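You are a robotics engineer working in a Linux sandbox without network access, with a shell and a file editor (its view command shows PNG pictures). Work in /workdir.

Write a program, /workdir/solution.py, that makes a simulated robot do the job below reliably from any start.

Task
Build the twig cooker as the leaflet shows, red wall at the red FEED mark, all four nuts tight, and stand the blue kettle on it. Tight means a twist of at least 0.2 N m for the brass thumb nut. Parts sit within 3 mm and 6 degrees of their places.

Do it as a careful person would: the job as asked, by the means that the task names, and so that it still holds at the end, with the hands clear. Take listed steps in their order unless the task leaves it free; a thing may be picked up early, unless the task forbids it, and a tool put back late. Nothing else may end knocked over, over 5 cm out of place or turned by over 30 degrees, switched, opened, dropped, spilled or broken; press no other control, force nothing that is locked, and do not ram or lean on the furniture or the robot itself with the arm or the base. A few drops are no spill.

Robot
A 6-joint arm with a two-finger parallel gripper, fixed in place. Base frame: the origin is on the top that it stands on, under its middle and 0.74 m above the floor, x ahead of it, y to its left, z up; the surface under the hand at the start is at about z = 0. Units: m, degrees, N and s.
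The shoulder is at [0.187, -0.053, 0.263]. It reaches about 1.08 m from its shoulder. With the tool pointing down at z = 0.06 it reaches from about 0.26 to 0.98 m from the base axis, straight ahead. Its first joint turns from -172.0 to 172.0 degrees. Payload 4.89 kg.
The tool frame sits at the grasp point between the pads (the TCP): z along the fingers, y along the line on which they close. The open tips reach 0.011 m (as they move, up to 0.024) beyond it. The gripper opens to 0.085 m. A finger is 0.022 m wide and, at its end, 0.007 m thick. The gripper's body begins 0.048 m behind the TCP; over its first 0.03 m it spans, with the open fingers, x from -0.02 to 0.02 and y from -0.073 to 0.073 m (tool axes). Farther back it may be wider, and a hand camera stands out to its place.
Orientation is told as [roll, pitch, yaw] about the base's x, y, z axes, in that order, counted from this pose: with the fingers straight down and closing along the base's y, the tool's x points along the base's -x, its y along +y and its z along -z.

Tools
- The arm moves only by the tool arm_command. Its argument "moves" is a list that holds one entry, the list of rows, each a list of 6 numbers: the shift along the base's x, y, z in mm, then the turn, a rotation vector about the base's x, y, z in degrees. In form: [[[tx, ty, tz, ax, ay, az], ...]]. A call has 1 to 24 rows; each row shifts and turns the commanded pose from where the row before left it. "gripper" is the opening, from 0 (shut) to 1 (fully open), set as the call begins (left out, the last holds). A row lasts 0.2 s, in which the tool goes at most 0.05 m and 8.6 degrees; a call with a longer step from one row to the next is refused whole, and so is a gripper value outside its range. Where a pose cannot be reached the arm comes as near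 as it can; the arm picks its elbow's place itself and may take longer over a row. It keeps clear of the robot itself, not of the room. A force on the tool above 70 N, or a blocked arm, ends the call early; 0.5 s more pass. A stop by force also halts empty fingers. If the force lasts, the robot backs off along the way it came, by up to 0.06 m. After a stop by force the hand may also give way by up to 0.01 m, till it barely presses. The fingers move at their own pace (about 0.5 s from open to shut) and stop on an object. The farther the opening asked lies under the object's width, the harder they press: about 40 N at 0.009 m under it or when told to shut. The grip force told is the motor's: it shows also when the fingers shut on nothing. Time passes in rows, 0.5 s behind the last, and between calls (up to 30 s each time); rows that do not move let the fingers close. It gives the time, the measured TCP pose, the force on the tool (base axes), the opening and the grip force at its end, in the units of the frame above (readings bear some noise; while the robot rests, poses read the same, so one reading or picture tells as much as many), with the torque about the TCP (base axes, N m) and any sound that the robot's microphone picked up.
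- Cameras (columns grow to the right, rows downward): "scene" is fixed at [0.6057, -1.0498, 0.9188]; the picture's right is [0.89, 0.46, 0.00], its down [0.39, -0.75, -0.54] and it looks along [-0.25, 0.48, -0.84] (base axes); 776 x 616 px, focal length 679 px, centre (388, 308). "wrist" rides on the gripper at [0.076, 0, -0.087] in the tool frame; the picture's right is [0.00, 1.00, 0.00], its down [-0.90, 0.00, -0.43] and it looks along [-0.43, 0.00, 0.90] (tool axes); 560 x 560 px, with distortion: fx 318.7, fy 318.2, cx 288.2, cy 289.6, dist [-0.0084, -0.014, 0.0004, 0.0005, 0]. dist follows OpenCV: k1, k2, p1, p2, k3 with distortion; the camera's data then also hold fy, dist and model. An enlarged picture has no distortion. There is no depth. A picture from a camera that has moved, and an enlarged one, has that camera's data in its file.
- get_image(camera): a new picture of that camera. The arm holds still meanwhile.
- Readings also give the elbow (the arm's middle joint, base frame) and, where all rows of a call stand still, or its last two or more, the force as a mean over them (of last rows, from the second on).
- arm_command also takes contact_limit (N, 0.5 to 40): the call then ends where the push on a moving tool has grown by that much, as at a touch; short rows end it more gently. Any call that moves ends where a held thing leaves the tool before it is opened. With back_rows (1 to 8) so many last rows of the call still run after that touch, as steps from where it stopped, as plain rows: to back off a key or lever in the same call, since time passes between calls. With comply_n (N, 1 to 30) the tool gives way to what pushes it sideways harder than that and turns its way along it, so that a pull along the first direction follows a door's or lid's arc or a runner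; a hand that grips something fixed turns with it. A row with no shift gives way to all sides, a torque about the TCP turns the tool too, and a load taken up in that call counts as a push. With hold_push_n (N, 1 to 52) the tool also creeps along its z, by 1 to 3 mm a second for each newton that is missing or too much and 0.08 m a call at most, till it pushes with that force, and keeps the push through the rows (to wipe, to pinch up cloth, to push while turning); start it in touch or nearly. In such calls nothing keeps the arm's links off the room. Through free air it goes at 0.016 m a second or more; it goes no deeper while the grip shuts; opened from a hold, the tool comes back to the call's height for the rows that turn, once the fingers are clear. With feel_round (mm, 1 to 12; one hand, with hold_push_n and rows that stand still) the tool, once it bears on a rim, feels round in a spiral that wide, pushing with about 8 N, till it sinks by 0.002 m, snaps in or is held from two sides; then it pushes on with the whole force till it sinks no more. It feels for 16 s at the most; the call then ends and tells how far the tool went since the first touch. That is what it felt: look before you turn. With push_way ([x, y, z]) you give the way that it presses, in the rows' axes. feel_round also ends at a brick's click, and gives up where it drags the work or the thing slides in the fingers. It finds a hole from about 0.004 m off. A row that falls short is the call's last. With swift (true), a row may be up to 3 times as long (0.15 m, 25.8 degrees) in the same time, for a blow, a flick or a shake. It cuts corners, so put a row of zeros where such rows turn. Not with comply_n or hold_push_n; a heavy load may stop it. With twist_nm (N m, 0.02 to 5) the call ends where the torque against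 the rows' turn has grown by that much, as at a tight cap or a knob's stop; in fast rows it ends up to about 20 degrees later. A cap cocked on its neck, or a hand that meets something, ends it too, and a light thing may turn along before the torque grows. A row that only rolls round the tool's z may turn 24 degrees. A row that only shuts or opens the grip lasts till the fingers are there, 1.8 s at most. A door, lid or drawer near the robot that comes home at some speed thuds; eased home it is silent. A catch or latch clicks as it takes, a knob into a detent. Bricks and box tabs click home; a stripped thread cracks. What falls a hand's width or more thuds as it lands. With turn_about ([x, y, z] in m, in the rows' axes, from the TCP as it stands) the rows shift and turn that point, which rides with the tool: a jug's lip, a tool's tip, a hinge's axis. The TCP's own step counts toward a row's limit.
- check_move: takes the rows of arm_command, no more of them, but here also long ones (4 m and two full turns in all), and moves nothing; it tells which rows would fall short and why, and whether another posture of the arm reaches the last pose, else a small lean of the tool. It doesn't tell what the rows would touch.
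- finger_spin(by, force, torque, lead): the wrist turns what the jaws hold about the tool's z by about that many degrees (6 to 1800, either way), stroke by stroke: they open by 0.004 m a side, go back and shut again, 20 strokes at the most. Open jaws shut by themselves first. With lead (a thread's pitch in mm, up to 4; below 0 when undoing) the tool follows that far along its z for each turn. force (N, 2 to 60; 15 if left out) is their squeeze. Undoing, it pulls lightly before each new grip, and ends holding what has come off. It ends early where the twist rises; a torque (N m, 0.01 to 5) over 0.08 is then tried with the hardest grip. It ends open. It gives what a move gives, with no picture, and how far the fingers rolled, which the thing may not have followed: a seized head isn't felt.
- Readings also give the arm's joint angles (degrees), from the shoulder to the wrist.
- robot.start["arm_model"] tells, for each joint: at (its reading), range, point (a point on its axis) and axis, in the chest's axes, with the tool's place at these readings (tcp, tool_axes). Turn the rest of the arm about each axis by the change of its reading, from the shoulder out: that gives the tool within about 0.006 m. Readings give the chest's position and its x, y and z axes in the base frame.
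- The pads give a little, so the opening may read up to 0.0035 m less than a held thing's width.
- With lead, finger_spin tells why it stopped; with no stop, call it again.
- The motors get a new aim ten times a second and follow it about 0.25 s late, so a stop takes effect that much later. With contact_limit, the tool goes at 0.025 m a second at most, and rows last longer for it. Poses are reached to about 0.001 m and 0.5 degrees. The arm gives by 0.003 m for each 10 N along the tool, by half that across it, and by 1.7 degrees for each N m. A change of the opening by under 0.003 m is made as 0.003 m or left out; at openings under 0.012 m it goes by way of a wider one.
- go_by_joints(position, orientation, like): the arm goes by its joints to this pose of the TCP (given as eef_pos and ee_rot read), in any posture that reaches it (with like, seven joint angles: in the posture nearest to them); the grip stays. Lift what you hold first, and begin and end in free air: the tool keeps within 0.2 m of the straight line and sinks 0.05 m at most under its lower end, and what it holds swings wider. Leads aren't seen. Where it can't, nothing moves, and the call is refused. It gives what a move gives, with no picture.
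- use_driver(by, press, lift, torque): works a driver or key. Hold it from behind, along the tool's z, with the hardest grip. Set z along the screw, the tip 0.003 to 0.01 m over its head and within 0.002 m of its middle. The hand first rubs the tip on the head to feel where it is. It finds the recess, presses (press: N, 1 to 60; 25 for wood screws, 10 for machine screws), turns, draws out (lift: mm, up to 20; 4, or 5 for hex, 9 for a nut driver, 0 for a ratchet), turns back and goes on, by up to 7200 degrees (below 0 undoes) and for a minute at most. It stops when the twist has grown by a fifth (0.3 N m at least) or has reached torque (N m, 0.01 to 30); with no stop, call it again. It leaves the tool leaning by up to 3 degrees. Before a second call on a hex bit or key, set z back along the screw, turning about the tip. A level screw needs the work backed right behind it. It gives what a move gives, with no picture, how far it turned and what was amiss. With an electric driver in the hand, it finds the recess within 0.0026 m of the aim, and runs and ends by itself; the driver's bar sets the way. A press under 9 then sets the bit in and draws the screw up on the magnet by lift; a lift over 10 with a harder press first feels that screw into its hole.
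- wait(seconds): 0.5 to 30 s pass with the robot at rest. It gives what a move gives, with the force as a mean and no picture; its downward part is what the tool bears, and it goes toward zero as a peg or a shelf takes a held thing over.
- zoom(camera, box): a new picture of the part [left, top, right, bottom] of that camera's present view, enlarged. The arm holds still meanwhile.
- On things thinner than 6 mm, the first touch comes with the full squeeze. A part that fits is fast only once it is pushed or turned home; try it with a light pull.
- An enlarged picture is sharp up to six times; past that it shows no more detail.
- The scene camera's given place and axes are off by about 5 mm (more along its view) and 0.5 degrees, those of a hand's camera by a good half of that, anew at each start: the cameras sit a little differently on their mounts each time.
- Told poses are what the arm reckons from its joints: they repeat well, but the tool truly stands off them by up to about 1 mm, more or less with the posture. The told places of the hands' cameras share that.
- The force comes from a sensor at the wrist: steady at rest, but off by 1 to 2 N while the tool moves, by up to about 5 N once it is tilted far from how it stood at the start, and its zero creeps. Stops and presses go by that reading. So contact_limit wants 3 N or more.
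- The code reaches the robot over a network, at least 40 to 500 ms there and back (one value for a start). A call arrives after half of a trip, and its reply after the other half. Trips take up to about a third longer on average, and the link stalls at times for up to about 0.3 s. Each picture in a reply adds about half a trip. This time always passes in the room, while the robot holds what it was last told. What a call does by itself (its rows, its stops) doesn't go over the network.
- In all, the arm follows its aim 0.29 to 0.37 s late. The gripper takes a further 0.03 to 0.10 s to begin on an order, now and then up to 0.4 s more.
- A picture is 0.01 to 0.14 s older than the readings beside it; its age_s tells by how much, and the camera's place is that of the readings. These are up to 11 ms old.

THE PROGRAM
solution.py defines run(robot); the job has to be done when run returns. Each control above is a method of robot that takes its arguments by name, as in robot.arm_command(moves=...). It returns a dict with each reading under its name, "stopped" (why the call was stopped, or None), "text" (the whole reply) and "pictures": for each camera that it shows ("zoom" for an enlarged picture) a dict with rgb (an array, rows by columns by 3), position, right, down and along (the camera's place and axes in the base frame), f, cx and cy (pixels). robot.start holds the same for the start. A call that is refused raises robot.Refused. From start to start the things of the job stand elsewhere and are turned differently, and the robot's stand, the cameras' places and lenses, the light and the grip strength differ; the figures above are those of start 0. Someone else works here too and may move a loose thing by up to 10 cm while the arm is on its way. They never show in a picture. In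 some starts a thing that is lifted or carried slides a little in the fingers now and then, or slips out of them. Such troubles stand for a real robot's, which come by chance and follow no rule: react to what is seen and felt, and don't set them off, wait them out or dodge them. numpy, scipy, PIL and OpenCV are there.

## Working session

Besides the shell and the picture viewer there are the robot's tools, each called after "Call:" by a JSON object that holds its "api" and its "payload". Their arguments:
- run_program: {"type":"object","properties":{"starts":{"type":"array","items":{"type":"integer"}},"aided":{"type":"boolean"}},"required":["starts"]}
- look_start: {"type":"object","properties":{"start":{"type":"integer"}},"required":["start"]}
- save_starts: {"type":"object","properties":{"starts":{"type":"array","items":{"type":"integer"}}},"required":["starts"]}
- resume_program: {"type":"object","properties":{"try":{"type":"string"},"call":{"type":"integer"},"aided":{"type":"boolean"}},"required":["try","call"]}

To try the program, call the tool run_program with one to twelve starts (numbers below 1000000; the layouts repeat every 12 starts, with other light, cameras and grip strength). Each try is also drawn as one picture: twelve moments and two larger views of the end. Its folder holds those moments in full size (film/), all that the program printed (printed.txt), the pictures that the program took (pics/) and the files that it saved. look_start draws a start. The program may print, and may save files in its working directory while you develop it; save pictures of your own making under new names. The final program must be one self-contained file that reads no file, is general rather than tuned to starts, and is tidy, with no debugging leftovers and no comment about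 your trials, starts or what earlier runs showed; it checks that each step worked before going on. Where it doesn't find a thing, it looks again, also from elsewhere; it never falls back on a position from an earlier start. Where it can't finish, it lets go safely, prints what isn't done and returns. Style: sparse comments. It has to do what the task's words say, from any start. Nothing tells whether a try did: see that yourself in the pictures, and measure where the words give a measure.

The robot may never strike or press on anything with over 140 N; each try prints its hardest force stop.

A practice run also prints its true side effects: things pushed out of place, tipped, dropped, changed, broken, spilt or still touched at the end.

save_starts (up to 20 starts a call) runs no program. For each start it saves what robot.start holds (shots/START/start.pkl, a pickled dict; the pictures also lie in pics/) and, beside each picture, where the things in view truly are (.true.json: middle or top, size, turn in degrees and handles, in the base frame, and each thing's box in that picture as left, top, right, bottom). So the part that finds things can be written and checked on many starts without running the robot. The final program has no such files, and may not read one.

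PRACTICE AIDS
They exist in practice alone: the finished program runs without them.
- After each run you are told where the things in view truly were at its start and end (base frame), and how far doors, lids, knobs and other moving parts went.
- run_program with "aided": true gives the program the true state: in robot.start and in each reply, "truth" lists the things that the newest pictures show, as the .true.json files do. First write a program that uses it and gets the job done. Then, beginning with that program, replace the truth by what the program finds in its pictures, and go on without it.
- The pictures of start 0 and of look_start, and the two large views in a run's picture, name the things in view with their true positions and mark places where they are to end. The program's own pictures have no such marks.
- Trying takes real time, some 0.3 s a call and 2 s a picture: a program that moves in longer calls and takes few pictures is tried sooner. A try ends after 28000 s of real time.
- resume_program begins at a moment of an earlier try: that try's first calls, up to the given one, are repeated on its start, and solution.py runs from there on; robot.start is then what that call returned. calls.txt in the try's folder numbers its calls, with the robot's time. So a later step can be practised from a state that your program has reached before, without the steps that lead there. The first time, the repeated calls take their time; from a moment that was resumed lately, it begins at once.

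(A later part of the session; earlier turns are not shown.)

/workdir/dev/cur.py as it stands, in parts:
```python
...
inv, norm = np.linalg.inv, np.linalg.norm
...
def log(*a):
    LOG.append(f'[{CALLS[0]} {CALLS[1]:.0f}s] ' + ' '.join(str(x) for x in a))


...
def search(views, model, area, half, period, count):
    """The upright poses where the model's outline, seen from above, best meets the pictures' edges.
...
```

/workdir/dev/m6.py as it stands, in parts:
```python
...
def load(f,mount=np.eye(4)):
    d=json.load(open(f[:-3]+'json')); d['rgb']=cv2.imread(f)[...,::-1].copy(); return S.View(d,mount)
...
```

```bash
cd /workdir && python - <<'EOF'
import glob,re,ast,numpy as np
rows=[]
for r in sorted(glob.glob('runs/021_*')):
    for l in open(r+'/log.txt'):
        if 'DROP failed' in l: rows.append(('zz',r[-3:]+l[:100].strip()))
        elif 'DROP' in l:
            m=re.search(r'DROP (.*) (rise \S+|carry \d) from \[(.*?)\] shot (\d+) (.*)',l)
            o=np.array(m[3].split(),float); T=ast.literal_eval(m[5])
            if not T or 'nut' in m[1]: continue
            t=min(T,key=lambda t:np.linalg.norm(np.array(t[0][:2])-o[:2]))
            d=np.linalg.norm(np.array(t[0][:2])-o[:2])
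            k=m[1].split()[-1] if 'bar' not in m[1] else 'bar'
            if k in('post','wall','bar') and d>0.006: 
                s=' '.join(f'[d{np.linalg.norm(np.array(t[0][:2])-o[:2])*1000:.0f} z{t[0][2]*1000:.0f} t{t[2]}]' for t in T if t[2]%180>5 or t[0][2]>0.066) or f'd{d*1000:.0f} z{t[0][2]*1000:.0f} t{t[2]}'
            else: s=f'd{d*1000:.0f} z{t[0][2]*1000:.0f} t{t[2]}'
            rows.append((k+m[2],f'{r[-3:]} {k} {m[2]} shot {m[4]}: {s}'))
for _,s in sorted(rows): print(s)
EOF
```

```text
120 bar carry 2 shot 52: [d34 z12 t90]
120 bar carry 2 shot 57: [d37 z12 t90]
125 bar carry 2 shot 55: [d49 z22 t173]
123 bar rise 0.056 shot 49: d0 z22 t0
122 bar rise 0.100 shot 54: d2 z22 t0
123 bar rise 0.112 shot 54: [d21 z12 t90]
127 bar rise 0.115 shot 52: d1 z22 t0
121 bar rise 0.122 shot 52: d0 z22 t0
127 grate carry 0 shot 64: d2 z14 t0
125 grate rise 0.043 shot 67: d1 z14 t0
123 grate rise 0.045 shot 64: d0 z14 t0
121 grate rise 0.049 shot 64: d0 z14 t0
122 grate rise 0.054 shot 64: d1 z14 t0
120 grate rise 0.111 shot 64: d1 z14 t0
121 kettle carry 1 shot 74: d55 z60 t0
123 kettle rise 0.069 shot 74: d12 z60 t0
127 kettle rise 0.079 shot 74: d23 z60 t0
122 kettle rise 0.093 shot 74: d6 z60 t0
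125 kettle rise 0.106 shot 77: d32 z60 t0
120 kettle rise 0.119 shot 74: d46 z60 t0
121 pan carry 2 shot 59: d38 z12 t0
122 pan carry 2 shot 59: d52 z19 t7
123 pan carry 2 shot 59: d48 z12 t0
125 pan carry 2 shot 62: d47 z12 t0
127 pan rise 0.061 shot 59: d3 z12 t0
120 plate carry 1 shot 69: d13 z10 t0
121 plate carry 1 shot 69: d16 z10 t0
125 plate carry 2 shot 72: d45 z10 t0
127 plate rise 0.043 shot 69: d2 z10 t0
123 plate rise 0.097 shot 69: d3 z10 t0
122 plate rise 0.113 shot 69: d2 z10 t0
123 post carry 0 shot 20: d1 z62 t0
120 post carry 1 shot 20: [d125 z16 t83]
120 post carry 1 shot 25: [d84 z10 t90] [d158 z16 t83]
120 post carry 1 shot 30: [d67 z10 t90] [d134 z10 t90] [d179 z16 t83]
123 post carry 1 shot 25: d17 z62 t0
127 post carry 1 shot 15: [d88 z20 t79]
120 post carry 2 shot 15: [d93 z16 t83]
127 post carry 2 shot 30: [d77 z18 t98] [d159 z20 t79]
125 post rise 0.044 shot 15: d1 z62 t0
127 post rise 0.056 shot 25: d1 z62 t0
121 post rise 0.057 shot 30: d1 z62 t0
123 post rise 0.077 shot 15: d0 z62 t0
125 post rise 0.083 shot 25: d0 z62 t0
125 post rise 0.090 shot 30: d1 z62 t0
122 post rise 0.093 shot 20: d1 z62 t0
121 post rise 0.095 shot 25: d0 z62 t0
122 post rise 0.101 shot 15: d1 z62 t0
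127 post rise 0.103 shot 20: d2 z62 t0
122 post rise 0.106 shot 25: d1 z62 t0
125 post rise 0.110 shot 20: d1 z62 t0
121 post rise 0.118 shot 15: d0 z62 t0
121 post rise 0.118 shot 20: d1 z62 t0
122 post rise 0.119 shot 30: d2 z62 t0
121 wall carry 0 shot 40: [d29 z72 t34] [d104 z18 t110]
127 wall carry 0 shot 35: [d30 z72 t34]
122 wall carry 1 shot 35: [d32 z72 t34]
125 wall carry 1 shot 50: [d13 z30 t80] [d77 z72 t34] [d210 z7 t96]
127 wall carry 1 shot 42: [d25 z73 t28] [d72 z72 t34]
120 wall carry 2 shot 35: [d60 z59 t10]
122 wall rise 0.042 shot 47: d1 z60 t0
123 wall rise 0.043 shot 32: [d29 z72 t34]
123 wall rise 0.053 shot 44: [d26 z72 t34] [d123 z72 t34]
127 wall rise 0.055 shot 47: d1 z60 t2
123 wall rise 0.059 shot 39: d1 z60 t0
120 wall rise 0.067 shot 47: [d23 z73 t28] [d74 z72 t34] [d174 z59 t10]
121 wall rise 0.076 shot 35: [d54 z18 t110]
122 wall rise 0.080 shot 42: d1 z60 t0
125 wall rise 0.105 shot 35: [d58 z7 t96]
120 wall rise 0.118 shot 40: [d29 z72 t34] [d82 z59 t10]
125 wall rise 0.126 shot 40: d2 z60 t3
121 wall rise 0.139 shot 47: d0 z60 t0
125 wall rise 0.143 shot 45: [d27 z72 t34] [d160 z7 t96]
120[128 219s] DROP failed vented wall the arm did not get to [ 0.347 -0.72   0.105]: stopped in row 7:
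120[181 311s] DROP failed ash pan the ash pan is not where it was
121[125 175s] DROP failed vented wall the arm did not get to [ 0.34  -0.761  0.105]: stopped in row 7:
121[161 226s] DROP failed bar with its notch down the arm did not get to [ 0.436 -0.781  0.046]: stoppe
122[107 163s] DROP failed vented wall the arm did not get to [ 0.234 -0.307  0.105]: stopped in row 6:
122[143 214s] DROP failed bar with its notch down the arm did not get to [ 0.264 -0.452  0.045]: stoppe
123[245 388s] DROP failed nut the arm did not get to [ 0.646 -0.005  0.029]: stopped in row 7: the forc
123[77 124s] DROP failed post the arm did not get to [ 0.363 -0.187  0.105]: stopped in row 4: the forc
123[98 155s] DROP failed vented wall the arm did not get to [0.363 0.007 0.106]: stopped in row 6: the
125[169 254s] DROP failed bar with its notch down the arm did not get to [ 0.491 -0.076  0.046]: stoppe
127[112 191s] DROP failed vented wall the arm did not get to [ 0.284 -0.733  0.105]: stopped in row 6:
127[164 276s] DROP failed bar with its notch down the arm did not get to [ 0.431 -0.733  0.047]: stoppe
```

```bash
cd /workdir && python dev/ov.py 021_start120 30 57 021_start127 30 35 021_start123 32 021_start121 35 -n; grep -h "DROP nut" runs/021*/log.txt | cut -c1-90; grep -h "FINAL" runs/021*/log.txt; python - <<'EOF'
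import json,glob,numpy as np
for f in sorted(glob.glob('shots/*/pics/*scene*.true.json'))+sorted(glob.glob('shots/*/*scene*.true.json')):
    t=json.load(open(f)); t=t['things'] if isinstance(t,dict) else t
    h=[x for x in t if 'hearth' in x['name']]; l=[x for x in t if 'leaflet' in x['name']]
    if h and l:
        a=np.radians(h[0]['yaw']); d=np.array(l[0]['centre'])-h[0]['centre']
        print(f.split('/')[1], round(d[0]*np.cos(a)+d[1]*np.sin(a),3), round(-d[0]*np.sin(a)+d[1]*np.cos(a)-0.011,3), l[0]['yaw']-h[0]['yaw'], l[0]['size'], l[0].get('tilt'))
EOF
```

```text
[250 434s] DROP nut rise 0.110 from [ 0.423 -0.5   -0.   ] shot 79 [([0.503, -0.608, 0.009
[267 468s] DROP nut carry 1 from [ 0.445 -0.558 -0.   ] shot 84 [([0.503, -0.608, 0.009], 
[245 358s] DROP nut rise 0.041 from [ 0.464 -0.438 -0.   ] shot 79 [([0.496, -0.598, 0.009
[261 382s] DROP nut rise 0.060 from [ 0.475 -0.499 -0.   ] shot 84 [([0.496, -0.598, 0.009
[240 370s] DROP nut rise 0.080 from [ 0.359 -0.417 -0.001] shot 79 [([0.36, -0.415, 0.009]
[256 394s] DROP nut rise 0.097 from [ 0.371 -0.488 -0.001] shot 84 [([0.36, -0.415, 0.009]
[239 375s] DROP nut rise 0.059 from [ 0.606 -0.088 -0.   ] shot 79 []
[252 390s] DROP nut rise 0.108 from [ 0.617 -0.012 -0.001] shot 82 [([0.636, 0.032, 0.009]
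[268 415s] DROP nut rise 0.080 from [ 0.637  0.032 -0.001] shot 87 [([0.628, 0.048, 0.013]
[245 426s] DROP nut carry 0 from [ 0.367 -0.398 -0.   ] shot 79 [([0.496, -0.612, 0.009], 
[261 456s] DROP nut rise 0.067 from [ 0.42  -0.402 -0.   ] shot 84 [([0.496, -0.612, 0.009
[267 468s] FINAL SURVEY 85
[261 382s] FINAL SURVEY 85
[256 394s] FINAL SURVEY 85
[246 391s] FINAL SURVEY 82
[268 415s] FINAL SURVEY 88
[261 456s] FINAL SURVEY 85
```

View /workdir/v/a.png

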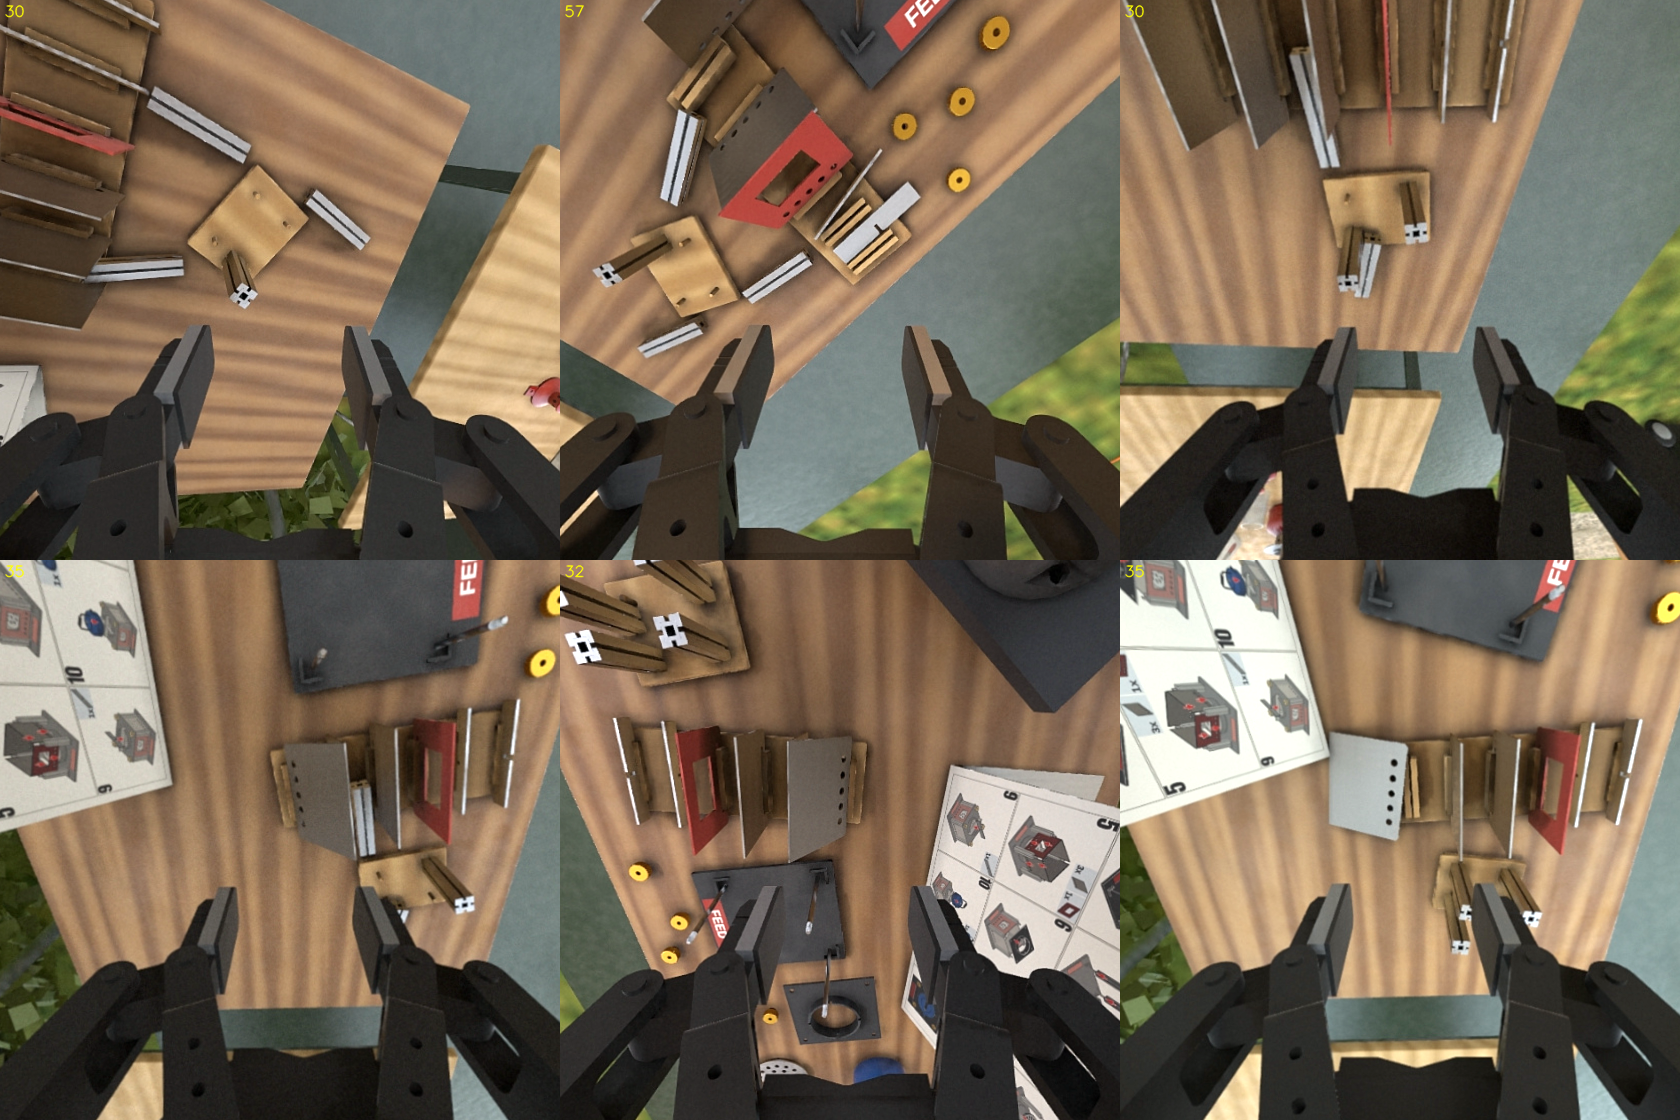

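```bash
cd /workdir && wc -l src/*.py dev/*.py mk.py && cat mk.py && cat src/a_geo.py src/b_models.py
```

```text
   101 src/a_geo.py
   172 src/b_models.py
    51 src/c_search.py
   102 src/c_vision.py
   160 src/d_arm.py
    73 src/dev.py
    70 src/e_parts.py
   389 src/e_z_job.py
    14 src/z_run.py
    46 dev/base0.py
    15 dev/crop.py
  1118 dev/cur.py
    19 dev/e1.py
    42 dev/e2.py
    23 dev/e3.py
    58 dev/e4.py
    29 dev/e5.py
    35 dev/h_break.py
    51 dev/h_drop.py
    10 dev/h_shift.py
    15 dev/lg.py
    29 dev/m1.py
    29 dev/m2.py
    62 dev/m3.py
    16 dev/m4.py
    33 dev/m5.py
    11 dev/m6.py
    42 dev/m7.py
    24 dev/m8.py
    19 dev/m9.py
    41 dev/main.py
    38 dev/ov.py
    17 dev/sh.py
    18 dev/sm.py
  1047 dev/sol_012.py
    16 dev/st.py
    13 dev/t1.py
    15 dev/t2.py
    28 dev/t3.py
    21 dev/t4.py
    11 dev/t5.py
    24 dev/t6.py
    23 dev/t7.py
    16 dev/t8.py
    36 dev/t9.py
    15 dev/u1.py
    95 dev/v0.py
    11 mk.py
  4343 total
"""mk.py LAST [RUN K]: development build; HACK=name adds dev/h_name.py"""
import sys,glob,pickle,base64,os
src=''.join(open(f).read() for f in ['src/a_geo.py','src/dev.py','src/b_models.py','src/c_vision.py','src/c_search.py','src/d_arm.py']+sorted(glob.glob('src/e_*.py')))
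open('dev/cur.py','w').write(src)
if len(sys.argv)>1:
    res=None
    if len(sys.argv)>2:
        run=glob.glob(f'runs/{sys.argv[2]}*')[0]; k=int(sys.argv[3]); b=pickle.load(open(run+'/states.pkl','rb'))[k]
        res=(k,base64.b64encode(b).decode()); print(run,'call',pickle.loads(b)['call'])
    hack=open(f"dev/h_{os.environ['HACK']}.py").read() if 'HACK' in os.environ else ''
    open('solution.py','w').write(src+f'RESUME, LAST = {res!r}, {sys.argv[1]}\n'+open('dev/main.py').read()+hack)
"""Builds the twig cooker as its leaflet shows and stands the kettle on it.

Poses are 4 x 4 matrices in the base frame. A part's frame lies at the middle of its underside.
"""
import copy
from dataclasses import dataclass
from functools import cache

import cv2
import numpy as np
from scipy.ndimage import gaussian_filter1d
from scipy.spatial.transform import Rotation

UP = np.array([0.0, 0.0, 1.0])


class Trouble(Exception):
    """A step did not work."""


def pose(x=0.0, y=0.0, z=0.0, yaw=0.0, pitch=0.0, roll=0.0):
    T = np.eye(4)
    T[:3, :3] = Rotation.from_euler('xyz', [roll, pitch, yaw], degrees=True).as_matrix()
    T[:3, 3] = x, y, z
    return T


def nudge(v):
    T = np.eye(4)
    T[:3, :3] = cv2.Rodrigues(np.array(v[3:6], float))[0]
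    T[:3, 3] = v[:3]
    return T


def moved(T, shift):
    T = T.copy()
    T[:3, 3] += shift
    return T


def apply(T, points):
    return np.asarray(points, float) @ T[:3, :3].T + T[:3, 3]


def turn_between(A, B):
    return Rotation.from_matrix(B[:3, :3] @ A[:3, :3].T).as_rotvec(degrees=True)


def yaw_of(T):
    return np.degrees(np.arctan2(-T[0, 1], T[1, 1]))


def tilt_of(T):
    return np.degrees(np.arccos(np.clip(T[2, 2], -1, 1)))


def apart(A, B):
    return norm(A[:2, 3] - B[:2, 3])


def block(hx, hy, z0, z1, x=0.0, y=0.0):
    return np.array([[(x - hx, y - hy, z0), (x + hx, y + hy, z1)]])


def hidden(points, eye, boxes):
    rays, behind = points - eye + 1e-9, np.zeros(points.shape[:-1], bool)
    for low, high in boxes:
        a, b = (low - eye) / rays, (high - eye) / rays
        behind |= np.minimum(a, b).max(-1) < np.minimum(np.maximum(a, b).min(-1), 1)
    return behind


def filled(boxes, pitch=0.012):
    """Points that fill the boxes."""
    grids = [np.meshgrid(*(np.linspace(a, b, int((b - a) / pitch) + 2) for a, b in zip(*box))) for box in boxes]
    return np.vstack([np.reshape(grid, (3, -1)).T for grid in grids])


inv, norm = np.linalg.inv, np.linalg.norm
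DOWN = np.diag([-1.0, 1.0, -1.0, 1.0])
CAMERA = pose(0.076, 0, -0.087, pitch=-25.5) @ pose(yaw=90)


def hand_boxes(width):
    """Boxes in the tool frame that hold the fingers, the body and (last) the camera."""
    tip, h = 0.024 - 0.013 * (max(width, 0) / 0.085) ** 2.5, width / 2
    finger = [((-0.012, h, tip - 0.04), (0.012, h + 0.014, tip)),
              ((-0.016, h + 0.004, tip - 0.07), (0.016, h + 0.022, tip - 0.03)),
              ((-0.02, h * 0.6 + 0.001, -0.09), (0.02, h * 0.5 + 0.04, tip - 0.052)),
              ((-0.02, 0, -0.09), (0.02, 0.073, -0.054))]
    other = [((a[0], -b[1], a[2]), (b[0], -a[1], b[2])) for a, b in finger]
    rest = [((-0.056, -0.038, -0.24), (0.038, 0.038, -0.075)), ((0.04, -0.013, -0.13), (0.1, 0.013, -0.083))]
    return np.array(finger + other + rest)


def clearance(tool, width, points):
    boxes, q = hand_boxes(width), apply(inv(tool), points)
    q = q[norm(q, axis=1) < 0.2, None]
    return np.maximum(boxes[:, 0] - q, q - boxes[:, 1]).max(2).min(initial=1.0)


# Outlines. A row is a piece of edge: middle, run, outward direction, and the colour mix that is
# greater inside than outside (all zero: any contrast). They depend on the eye's place in the part's frame.

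GREY, STEEL, RED, BRASS, BLUE, LIGHT, ANY = np.array(
    [(-0.7, 0, 0.7), (0, 0, 1), (0.45, -0.9, 0.45), (0, 0.7, -0.7), (-0.5, 0, 0.5), (0.8, 0.8, 0.4), (0, 0, 0)])
ROD, ROD_TOP, FLOOR, POST_TOP, PLATE_TOP = 0.065, 0.129, 0.012, 0.112, 0.1145
RODS = [(-ROD, ROD), (ROD, ROD), (ROD, -ROD), (-ROD, -ROD)]


def line(a, b, out, hue, n):
    a, b = np.array(a, float), np.array(b, float)
    return np.c_[a + np.outer((np.arange(n) + 0.5) / n, b - a), np.tile(np.r_[(b - a) / n, out, hue], (n, 1))]


def ring(x, y, z, r, hue, n):
    a = (np.arange(n) + 0.5) * 2 * np.pi / n
    out = np.c_[np.cos(a), np.sin(a), 0 * a]
    return np.c_[out * r + (x, y, z), np.cross(UP, out) * 2 * np.pi * r / n, out, np.tile(hue, (n, 1))]


def rectangle(y, z, hx, hy, hue, nx, ny, part=0.9):
    return np.vstack([line((-hx * part, y + s * hy, z), (hx * part, y + s * hy, z), (0, s, 0), hue, nx) for s in (1, -1)]
                     + [line((s * hx, y - hy * part, z), (s * hx, y + hy * part, z), (s, 0, 0), hue, ny) for s in (1, -1)])


def tube(a, b, r, hue, n, eye):
    a, b = np.array(a, float), np.array(b, float)
    out = np.cross(b - a, eye - a)
    out /= norm(out)
    return np.vstack([line(a + s * r * out, b + s * r * out, s * out, hue, n) for s in (1, -1)])


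def facing(edges, eye):
    return ((eye - edges[:, :3]) * edges[:, 6:9]).sum(1) > 0


def lowered(edges, which, z):
    edges[which, 2] = z
    return edges


def turned(edges, T):
    return np.c_[apply(T, edges[:, :3]), edges[:, 3:6] @ T[:3, :3].T, edges[:, 6:9] @ T[:3, :3].T, edges[:, 9:]]


def label_edges(eye):
    return rectangle(-0.0931, FLOOR, 0.0452, 0.01315, RED, 20, 6)


def base_edges(eye):
    base = rectangle(-0.011, 0.01, 0.0881, 0.0991, GREY, 12, 12)
    return np.vstack([label_edges(eye), lowered(base, facing(base, eye), 0.005)])


def rod_edges(eye):
    edges = []
    for x, y in RODS:
        top = ring(x, y, 0.1287, 0.0021, STEEL, 12)
        edges += [tube((x, y, 0.119), (x, y, 0.127), 0.003, STEEL, 4, eye), top[(eye - (x, y, 0)) @ top[:, 6:9].T < -0.03]]
    return np.vstack(edges)


def hearth_edges(eye):
    return np.vstack([base_edges(eye), rod_edges(eye)])


def post_edges(eye):
    side = np.vstack([line((0.01, s * 0.0026, 0.1), (0.01, s * 0.009, 0.1), (1, 0, 0), STEEL, 2) for s in (1, -1)]
                     + [line((0.00325, -0.0025, 0.1), (0.00325, 0.0025, 0.1), (1, 0, 0), -STEEL, 2)])
    return np.vstack([turned(side, pose(yaw=a)) for a in (0, 90, 180, 270)])


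def held_post_edges(eye):
    face = [line((0.01, y, 0.002), (0.01, y, 0.098), (0, np.sign(y), 0), ANY, n)
            for y, n in ((-0.01, 16), (0.01, 16), (-0.0016, 8), (0.0016, 8))]
    face += [line((0.01, s * 0.0024, z), (0.01, s * 0.0092, z), (0, 0, 1), ANY, 4) for s in (1, -1) for z in (0, 0.1)]
    face = turned(np.vstack(face), pose(yaw=90 * round(np.arctan2(eye[1], eye[0]) * 2 / np.pi)))
    return np.vstack([face, post_edges(eye)]) if eye[2] > 0.135 else face


def pan_edges(eye):
    rim = ring(0, 0, 0.024, 0.0577, GREY, 48)
    return lowered(rim, facing(rim, eye), 0)


def pan_rim_edges(eye):
    return np.vstack([ring(0, 0, 0.024, 0.0577, ANY, 32), ring(0, 0, 0.024, 0.0547, -LIGHT, 40)])


def grate_edges(eye):
    holes = [ring(r * np.cos(a), r * np.sin(a), 0.009, 0.0042, -STEEL, 4)
             for n, r in ((14, 0.041), (8, 0.026)) for a in np.arange(n) * 2 * np.pi / n]
    return np.vstack([ring(0, 0, 0.009, 0.058, STEEL, 48)] + holes)


def sheet_edges(eye, hx, hy, top):
    """A sheet seen edge-on."""
    edges, end = [line((-hx * 0.9, s * hy, top), (hx * 0.9, s * hy, top), (0, s, 0), ANY, 20) for s in (1, -1)], np.sign(eye[0]) * hx
    if abs(eye[0]) > hx + 0.004:
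        edges += [line((end, s * hy, 0), (end, s * hy, top), (0, s, 0), ANY, int(top / 0.02)) for s in (1, -1)]
    return np.vstack(edges)


def held_wall_edges(eye):
    return sheet_edges(eye, 0.0582, 0.00105, 0.099)


def held_bar_edges(eye):
    return sheet_edges(eye, 0.06, 0.0015, 0.024)


def wall_edges(eye):
    return rectangle(0, 0.099, 0.0582, 0.00105, STEEL, 20, 2)


def feed_wall_edges(eye):
    top = rectangle(0, 0.099, 0.0582, 0.00105, RED, 20, 2)
    if abs(eye[1]) < 0.1 * eye[2]:
        return lowered(top, facing(top, eye) & (top[:, 7] != 0), 0)
    ends = [line((s * 0.0582, 0, 0.03), (s * 0.0582, 0, 0.096), (s, 0, 0), RED, 8) for s in (1, -1)]
    return np.vstack([top[top[:, 7] * eye[1] < 0], *ends])


def plate_edges(eye):
    rim, flue = rectangle(0, 0.0022, 0.0781, 0.0781, GREY, 14, 14), ring(0, 0, 0, 0.0417, -GREY, 36)
    return np.vstack([lowered(rim, facing(rim, eye), 0), lowered(flue, facing(flue, eye), 0.019)])


def near_plate_edges(eye):
    rim, flue = rectangle(0, 0.0025, 0.078, 0.078, GREY, 14, 14), ring(0, 0, 0.0186, 0.04196, -LIGHT, 32)
    flue[facing(flue, eye), 9:] = ANY
    return np.vstack([lowered(rim, facing(rim, eye), 0), flue, ring(0, 0, 0.0186, 0.04585, LIGHT, 32)]
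                     + [ring(x, y, 0.0025, 0.00376, ANY, 6) for x, y in RODS])


def closed_edges(eye):
    """The cooker with its top plate on, in the hearth's frame."""
    return turned(near_plate_edges(eye - UP * POST_TOP)[:-24], pose(z=POST_TOP))


def nut_edges(eye):
    rim = ring(0, 0, 0.018, 0.01196, BRASS, 24)
    return np.vstack([rim[(rim[:, 6:9] @ eye < 0.06 * eye[2])], ring(0, 0, 0.018, 0.00333, -BRASS, 12)])


def screwed_edges(eye):
    """The cooker with its nuts on, in the hearth's frame."""
    return np.vstack([turned(nut_edges(eye - (x, y, PLATE_TOP)), pose(x, y, PLATE_TOP)) for x, y in RODS])


def bar_edges(eye):
    return rectangle(0, 0.024, 0.06, 0.0015, STEEL, 20, 2)


def notch_up(view, T):
    """Whether a bar's upper edge has a gap in its middle."""
    x = np.linspace(-0.009, 0.009, 37)
    shade = view.sample(view.project(apply(T, np.c_[x, 0 * x, 0 * x + 0.024]))[None])[0].sum(1)
    even = np.linspace(shade[:5].mean(), shade[-5:].mean(), len(x))
    log('notch', (shade / even)[::2].round(1))  # DEV
    return bool(np.sort(abs(shade / even - 1))[-4] > 0.25)


def kettle_edges(eye):
    body = ring(0, 0, 0.043, 0.0525, BLUE, 40)
    body[facing(body, eye), 9:] = ANY
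    body = np.vstack([lowered(body, facing(body, eye), 0), ring(0, 0, 0.0643, 0.031, ANY, 20 if norm(eye) < 0.35 else 1)])
    return np.vstack([body[~hidden(body[:, :3], eye, block(0.04, 0.008, 0.105, 0.119))],
                      tube((-0.021, 0, 0.112), (0.021, 0, 0.112), 0.0069, -STEEL, 8, eye),
                      tube((0.057, 0, 0.041), (0.067, 0, 0.055), 0.0055, BLUE, 4, eye)])
```

```bash
cd /workdir && cat src/c_vision.py src/c_search.py
```

```text
class View:
    """A picture with its camera's pose, and with the things that hide part of it."""

    def __init__(self, picture, mount=np.eye(4)):
        rgb = picture['rgb']
        self.f, self.centre = picture['f'], np.array([picture['cx'], picture['cy']]) - 0.5
        if picture.get('dist') is not None:
            K = np.array([[self.f, 0, self.centre[0]], [0, self.f, self.centre[1]], [0, 0, 1]])
            told = K * [1, 1, 1]
            told[1, 1] = picture.get('fy', self.f)
            rgb = cv2.undistort(rgb, told, np.array(picture['dist'], float), None, K)
        self.rgb = rgb.astype(np.float32)
        u, _, vt = np.linalg.svd(np.c_[picture['right'], picture['down'], picture['along']])
        self.told = np.eye(4)
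        self.told[:3, :3], self.told[:3, 3] = u @ vt, picture['position']
        self.camera, self.blinds = self.told @ mount, []

    def past(self, T, boxes):
        view = copy.copy(self)
        view.blinds = self.blinds + [(inv(T), boxes)]
        return view

    def project(self, points, camera=None):
        camera = self.camera if camera is None else camera
        q = (points - camera[:3, 3]) @ camera[:3, :3]
        return q[..., :2] / np.maximum(q[..., 2:], 1e-3) * self.f + self.centre

    def sample(self, uv):
        uv = uv.astype(np.float32)
        return cv2.remap(self.rgb, uv[..., 0], uv[..., 1], cv2.INTER_LINEAR, borderMode=cv2.BORDER_REPLICATE)

    def sees(self, points):
        uv = self.project(points)
        seen = ((uv > 4) & (uv < np.array(self.rgb.shape[1::-1]) - 5)).all(-1)
        for back, boxes in self.blinds:
            seen &= ~hidden(apply(back, points), apply(back, self.camera[:3, 3]), boxes)
        return seen

    def outline(self, model, T):
        edges = model(apply(inv(T), self.camera[:3, 3]))
        return edges[self.sees(apply(T, edges[:, :3]))]

    def match(self, edges, T, reach, steps):
        """For each piece of edge: the best step in the picture, its normal and weight, how far it was sought, and
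        a millimetre in pixels. It is sought within reach, and no farther than the steps of the pose would move it."""
        points = apply(T, edges[:, :3])
        millimetre = self.f / 1000 / norm(points - self.camera[:3, 3], axis=1)
        uv, run, out = (self.project(apply(T, edges[:, :3] + d)) for d in (0, edges[:, 3:6] / 2, edges[:, 6:9] * 1e-4))
        run -= uv
        normal = run[:, ::-1] * (1, -1) / (norm(run, axis=1, keepdims=True) + 1e-9)
        normal *= np.sign(((out - uv) * normal).sum(1, keepdims=True))
        play = norm([((self.project(apply(T @ nudge(step), edges[:, :3])) - uv) * normal).sum(1) for step in np.diag(steps)], axis=0)
        near = np.maximum(np.minimum(reach * 1000 * millimetre, play), 2)
        across, along = np.arange(-int(near.max()) - 5, int(near.max()) + 5.1, 0.5), np.linspace(-0.8, 0.8, 7)
        grid = uv[:, None, None] + across[:, None] * normal[:, None, None] + along[:, None, None] * run[:, None, None]
        profile = self.sample(grid.reshape(len(uv), -1, 2)).reshape(len(uv), len(along), -1, 3).mean(1)
        slope = -2 * gaussian_filter1d(profile, 1.8, axis=1, order=1)
        step = np.where(edges[:, 9:].any(1)[:, None], (slope * edges[:, None, 9:]).sum(2), norm(slope, axis=2) * 0.7)
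        peak = (step[:, 1:-1] >= step[:, :-2]) & (step[:, 1:-1] > step[:, 2:])
        j = (peak * step[:, 1:-1].clip(0) ** 0.5 * np.exp(-(across[1:-1] / near[:, None]) ** 2)).argmax(1) + 1
        a, b, c = (step[np.arange(len(j)), j + k] for k in (-1, 0, 1))
        shift = across[j] + np.clip((a - c) / np.minimum(a - 2 * b + c, -1e-6) / 4, -0.5, 0.5)
        return uv + normal * shift[:, None], normal, np.clip((b - 1) / 3, 0, 1), near, millimetre


def fit(views, model, T, spread, reach=0.004, mount=None):
    """Lays a model's edges on the pictures' edges. spread: how far each of the pose's six freedoms may be off.

    Gives the pose and the share of the outline that was met; with mount, also fits the camera's mount.
    """
    spread = np.r_[spread[:3], np.radians(spread[3:])]
    if mount is not None:
        spread = np.r_[spread, 0.003, 0.003, 0.005, 0.006, 0.006, 0.006]
    x, share = np.zeros(len(spread)), 0.0

    def misses(x):
        at, fix = T @ nudge(x * spread), None if mount is None else mount @ nudge((x * spread)[6:])
        return np.concatenate([((view.project(apply(at, points), None if fix is None else view.told @ fix) - uv) * normal).sum(1)
                               for view, points, uv, normal, *_ in found])

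    for k in (1, 1, 0.6, 0.35, 0.2, 0.1, 0.1):
        at, found = T @ nudge(x * spread), []
        for view in views:
            edges = view.outline(model, at)
            if len(edges):
                found.append((view, edges[:, :3], *view.match(edges, at, reach * k, spread[:6] * 2.5 * k)))
        if sum(len(f[1]) for f in found) < 8:
            return (T, 0.0) if mount is None else (T, 0.0, mount)
        weight, near, millimetre = (np.concatenate([f[i] for f in found]) for i in (4, 5, 6))
        for _ in range(3):
            r = misses(x)
            J = np.array([(misses(x + d) - r) / 1e-3 for d in np.eye(len(x)) * 1e-3]).T
            w = weight / ((near / 3) ** 2 + r ** 2)
            x -= np.linalg.solve(J.T * w @ J + np.eye(len(x)), J.T * w @ r + x)
        share = np.mean((abs(misses(x)) < np.maximum(1.5, 0.2 * millimetre)) & (weight > 0.2))
        if mount is not None:
            for view in views:
                view.camera = view.told @ mount @ nudge((x * spread)[6:])
    at = T @ nudge(x * spread)
    return (at, share) if mount is None else (at, share, mount @ nudge((x * spread)[6:]))


def search(views, model, area, half, period, count):
    """The upright poses where the model's outline, seen from above, best meets the pictures' edges.

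    They lie within half (x, y) of the pose area, and their yaws span period degrees.
    """
    edges = model(np.array([0, 0.001, 10.0]))
    size = norm(edges[:, :2], axis=1).max()
    cell = np.clip(size / 36, 0.0015, 0.004)
    pad, (nx, ny) = int(size / cell) + 2, (2 * int(h / cell) + 1 for h in half)
    xs, ys = ((np.arange(n + 2 * pad) - n // 2 - pad) * cell for n in (nx, ny))

    @cache
    def slopes(z, hue):
        grid = apply(area, np.dstack(np.broadcast_arrays(xs, ys[:, None], z)))
        layers, eyes = [], np.zeros(grid.shape[:2], np.float32)
        for view in views:
            seen = cv2.resize(view.sees(grid[::6, ::6]).astype(np.float32), eyes.shape[::-1]) > 0.99
            if seen.any():
                box = tuple(slice(i.min(), i.max() + 1) for i in np.nonzero(seen))
                top = cv2.GaussianBlur(view.sample(view.project(grid[box])) @ np.float32(hue), (0, 0), 0.7)
                gx, gy = (cv2.Sobel(top, -1, *d, scale=-0.125) for d in ((1, 0), (0, 1)))
                strength = np.hypot(gx, gy) + 1e-6
                layers.append((box, gx / strength, gy / strength, np.clip(strength / 5 - 0.2, 0, 1) * seen[box]))
                eyes += seen
        return layers, 255 / np.maximum(eyes, 1)

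    @cache
    def response(z, hue, way):
        layers, scale = slopes(z, hue)
        total, c, s = np.zeros_like(scale), float(np.cos(way * np.pi / 8)), float(np.sin(way * np.pi / 8))
        for box, gx, gy, strength in layers:
            total[box] += cv2.dilate(np.clip((gx * c + gy * s) * 5 - 3.8, 0, 1) * strength, np.ones((2, 2)))
        return (total * scale).astype(np.uint16)

    best, yaws = np.zeros((ny, nx), np.uint16), np.zeros((ny, nx), np.float32)
    for yaw in np.arange(-period / 2, period / 2, min(10, np.degrees(1.5 * cell / size))):
        score = np.zeros((ny, nx), np.uint16)
        for edge in turned(edges, pose(yaw=yaw)):
            j, i = np.rint(edge[:2] / cell + 0.5).astype(int) + pad
            way = round(np.arctan2(edge[7], edge[6]) * 8 / np.pi) % 16
            score += response(round(edge[2], 3), tuple(edge[9:]), way)[i:i + ny, j:j + nx]
        yaws[score > best] = yaw
        best = np.maximum(best, score)
    found = []
    for _ in range(count):
        i, j = np.unravel_index(best.argmax(), best.shape)
        found.append((area @ pose(xs[j + pad], ys[i + pad], 0, yaws[i, j]), best[i, j] / 255 / len(edges)))
        cv2.circle(best, (int(j), int(i)), int(min(size, 0.02) / cell) + 2, 0, -1)
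    return found
```

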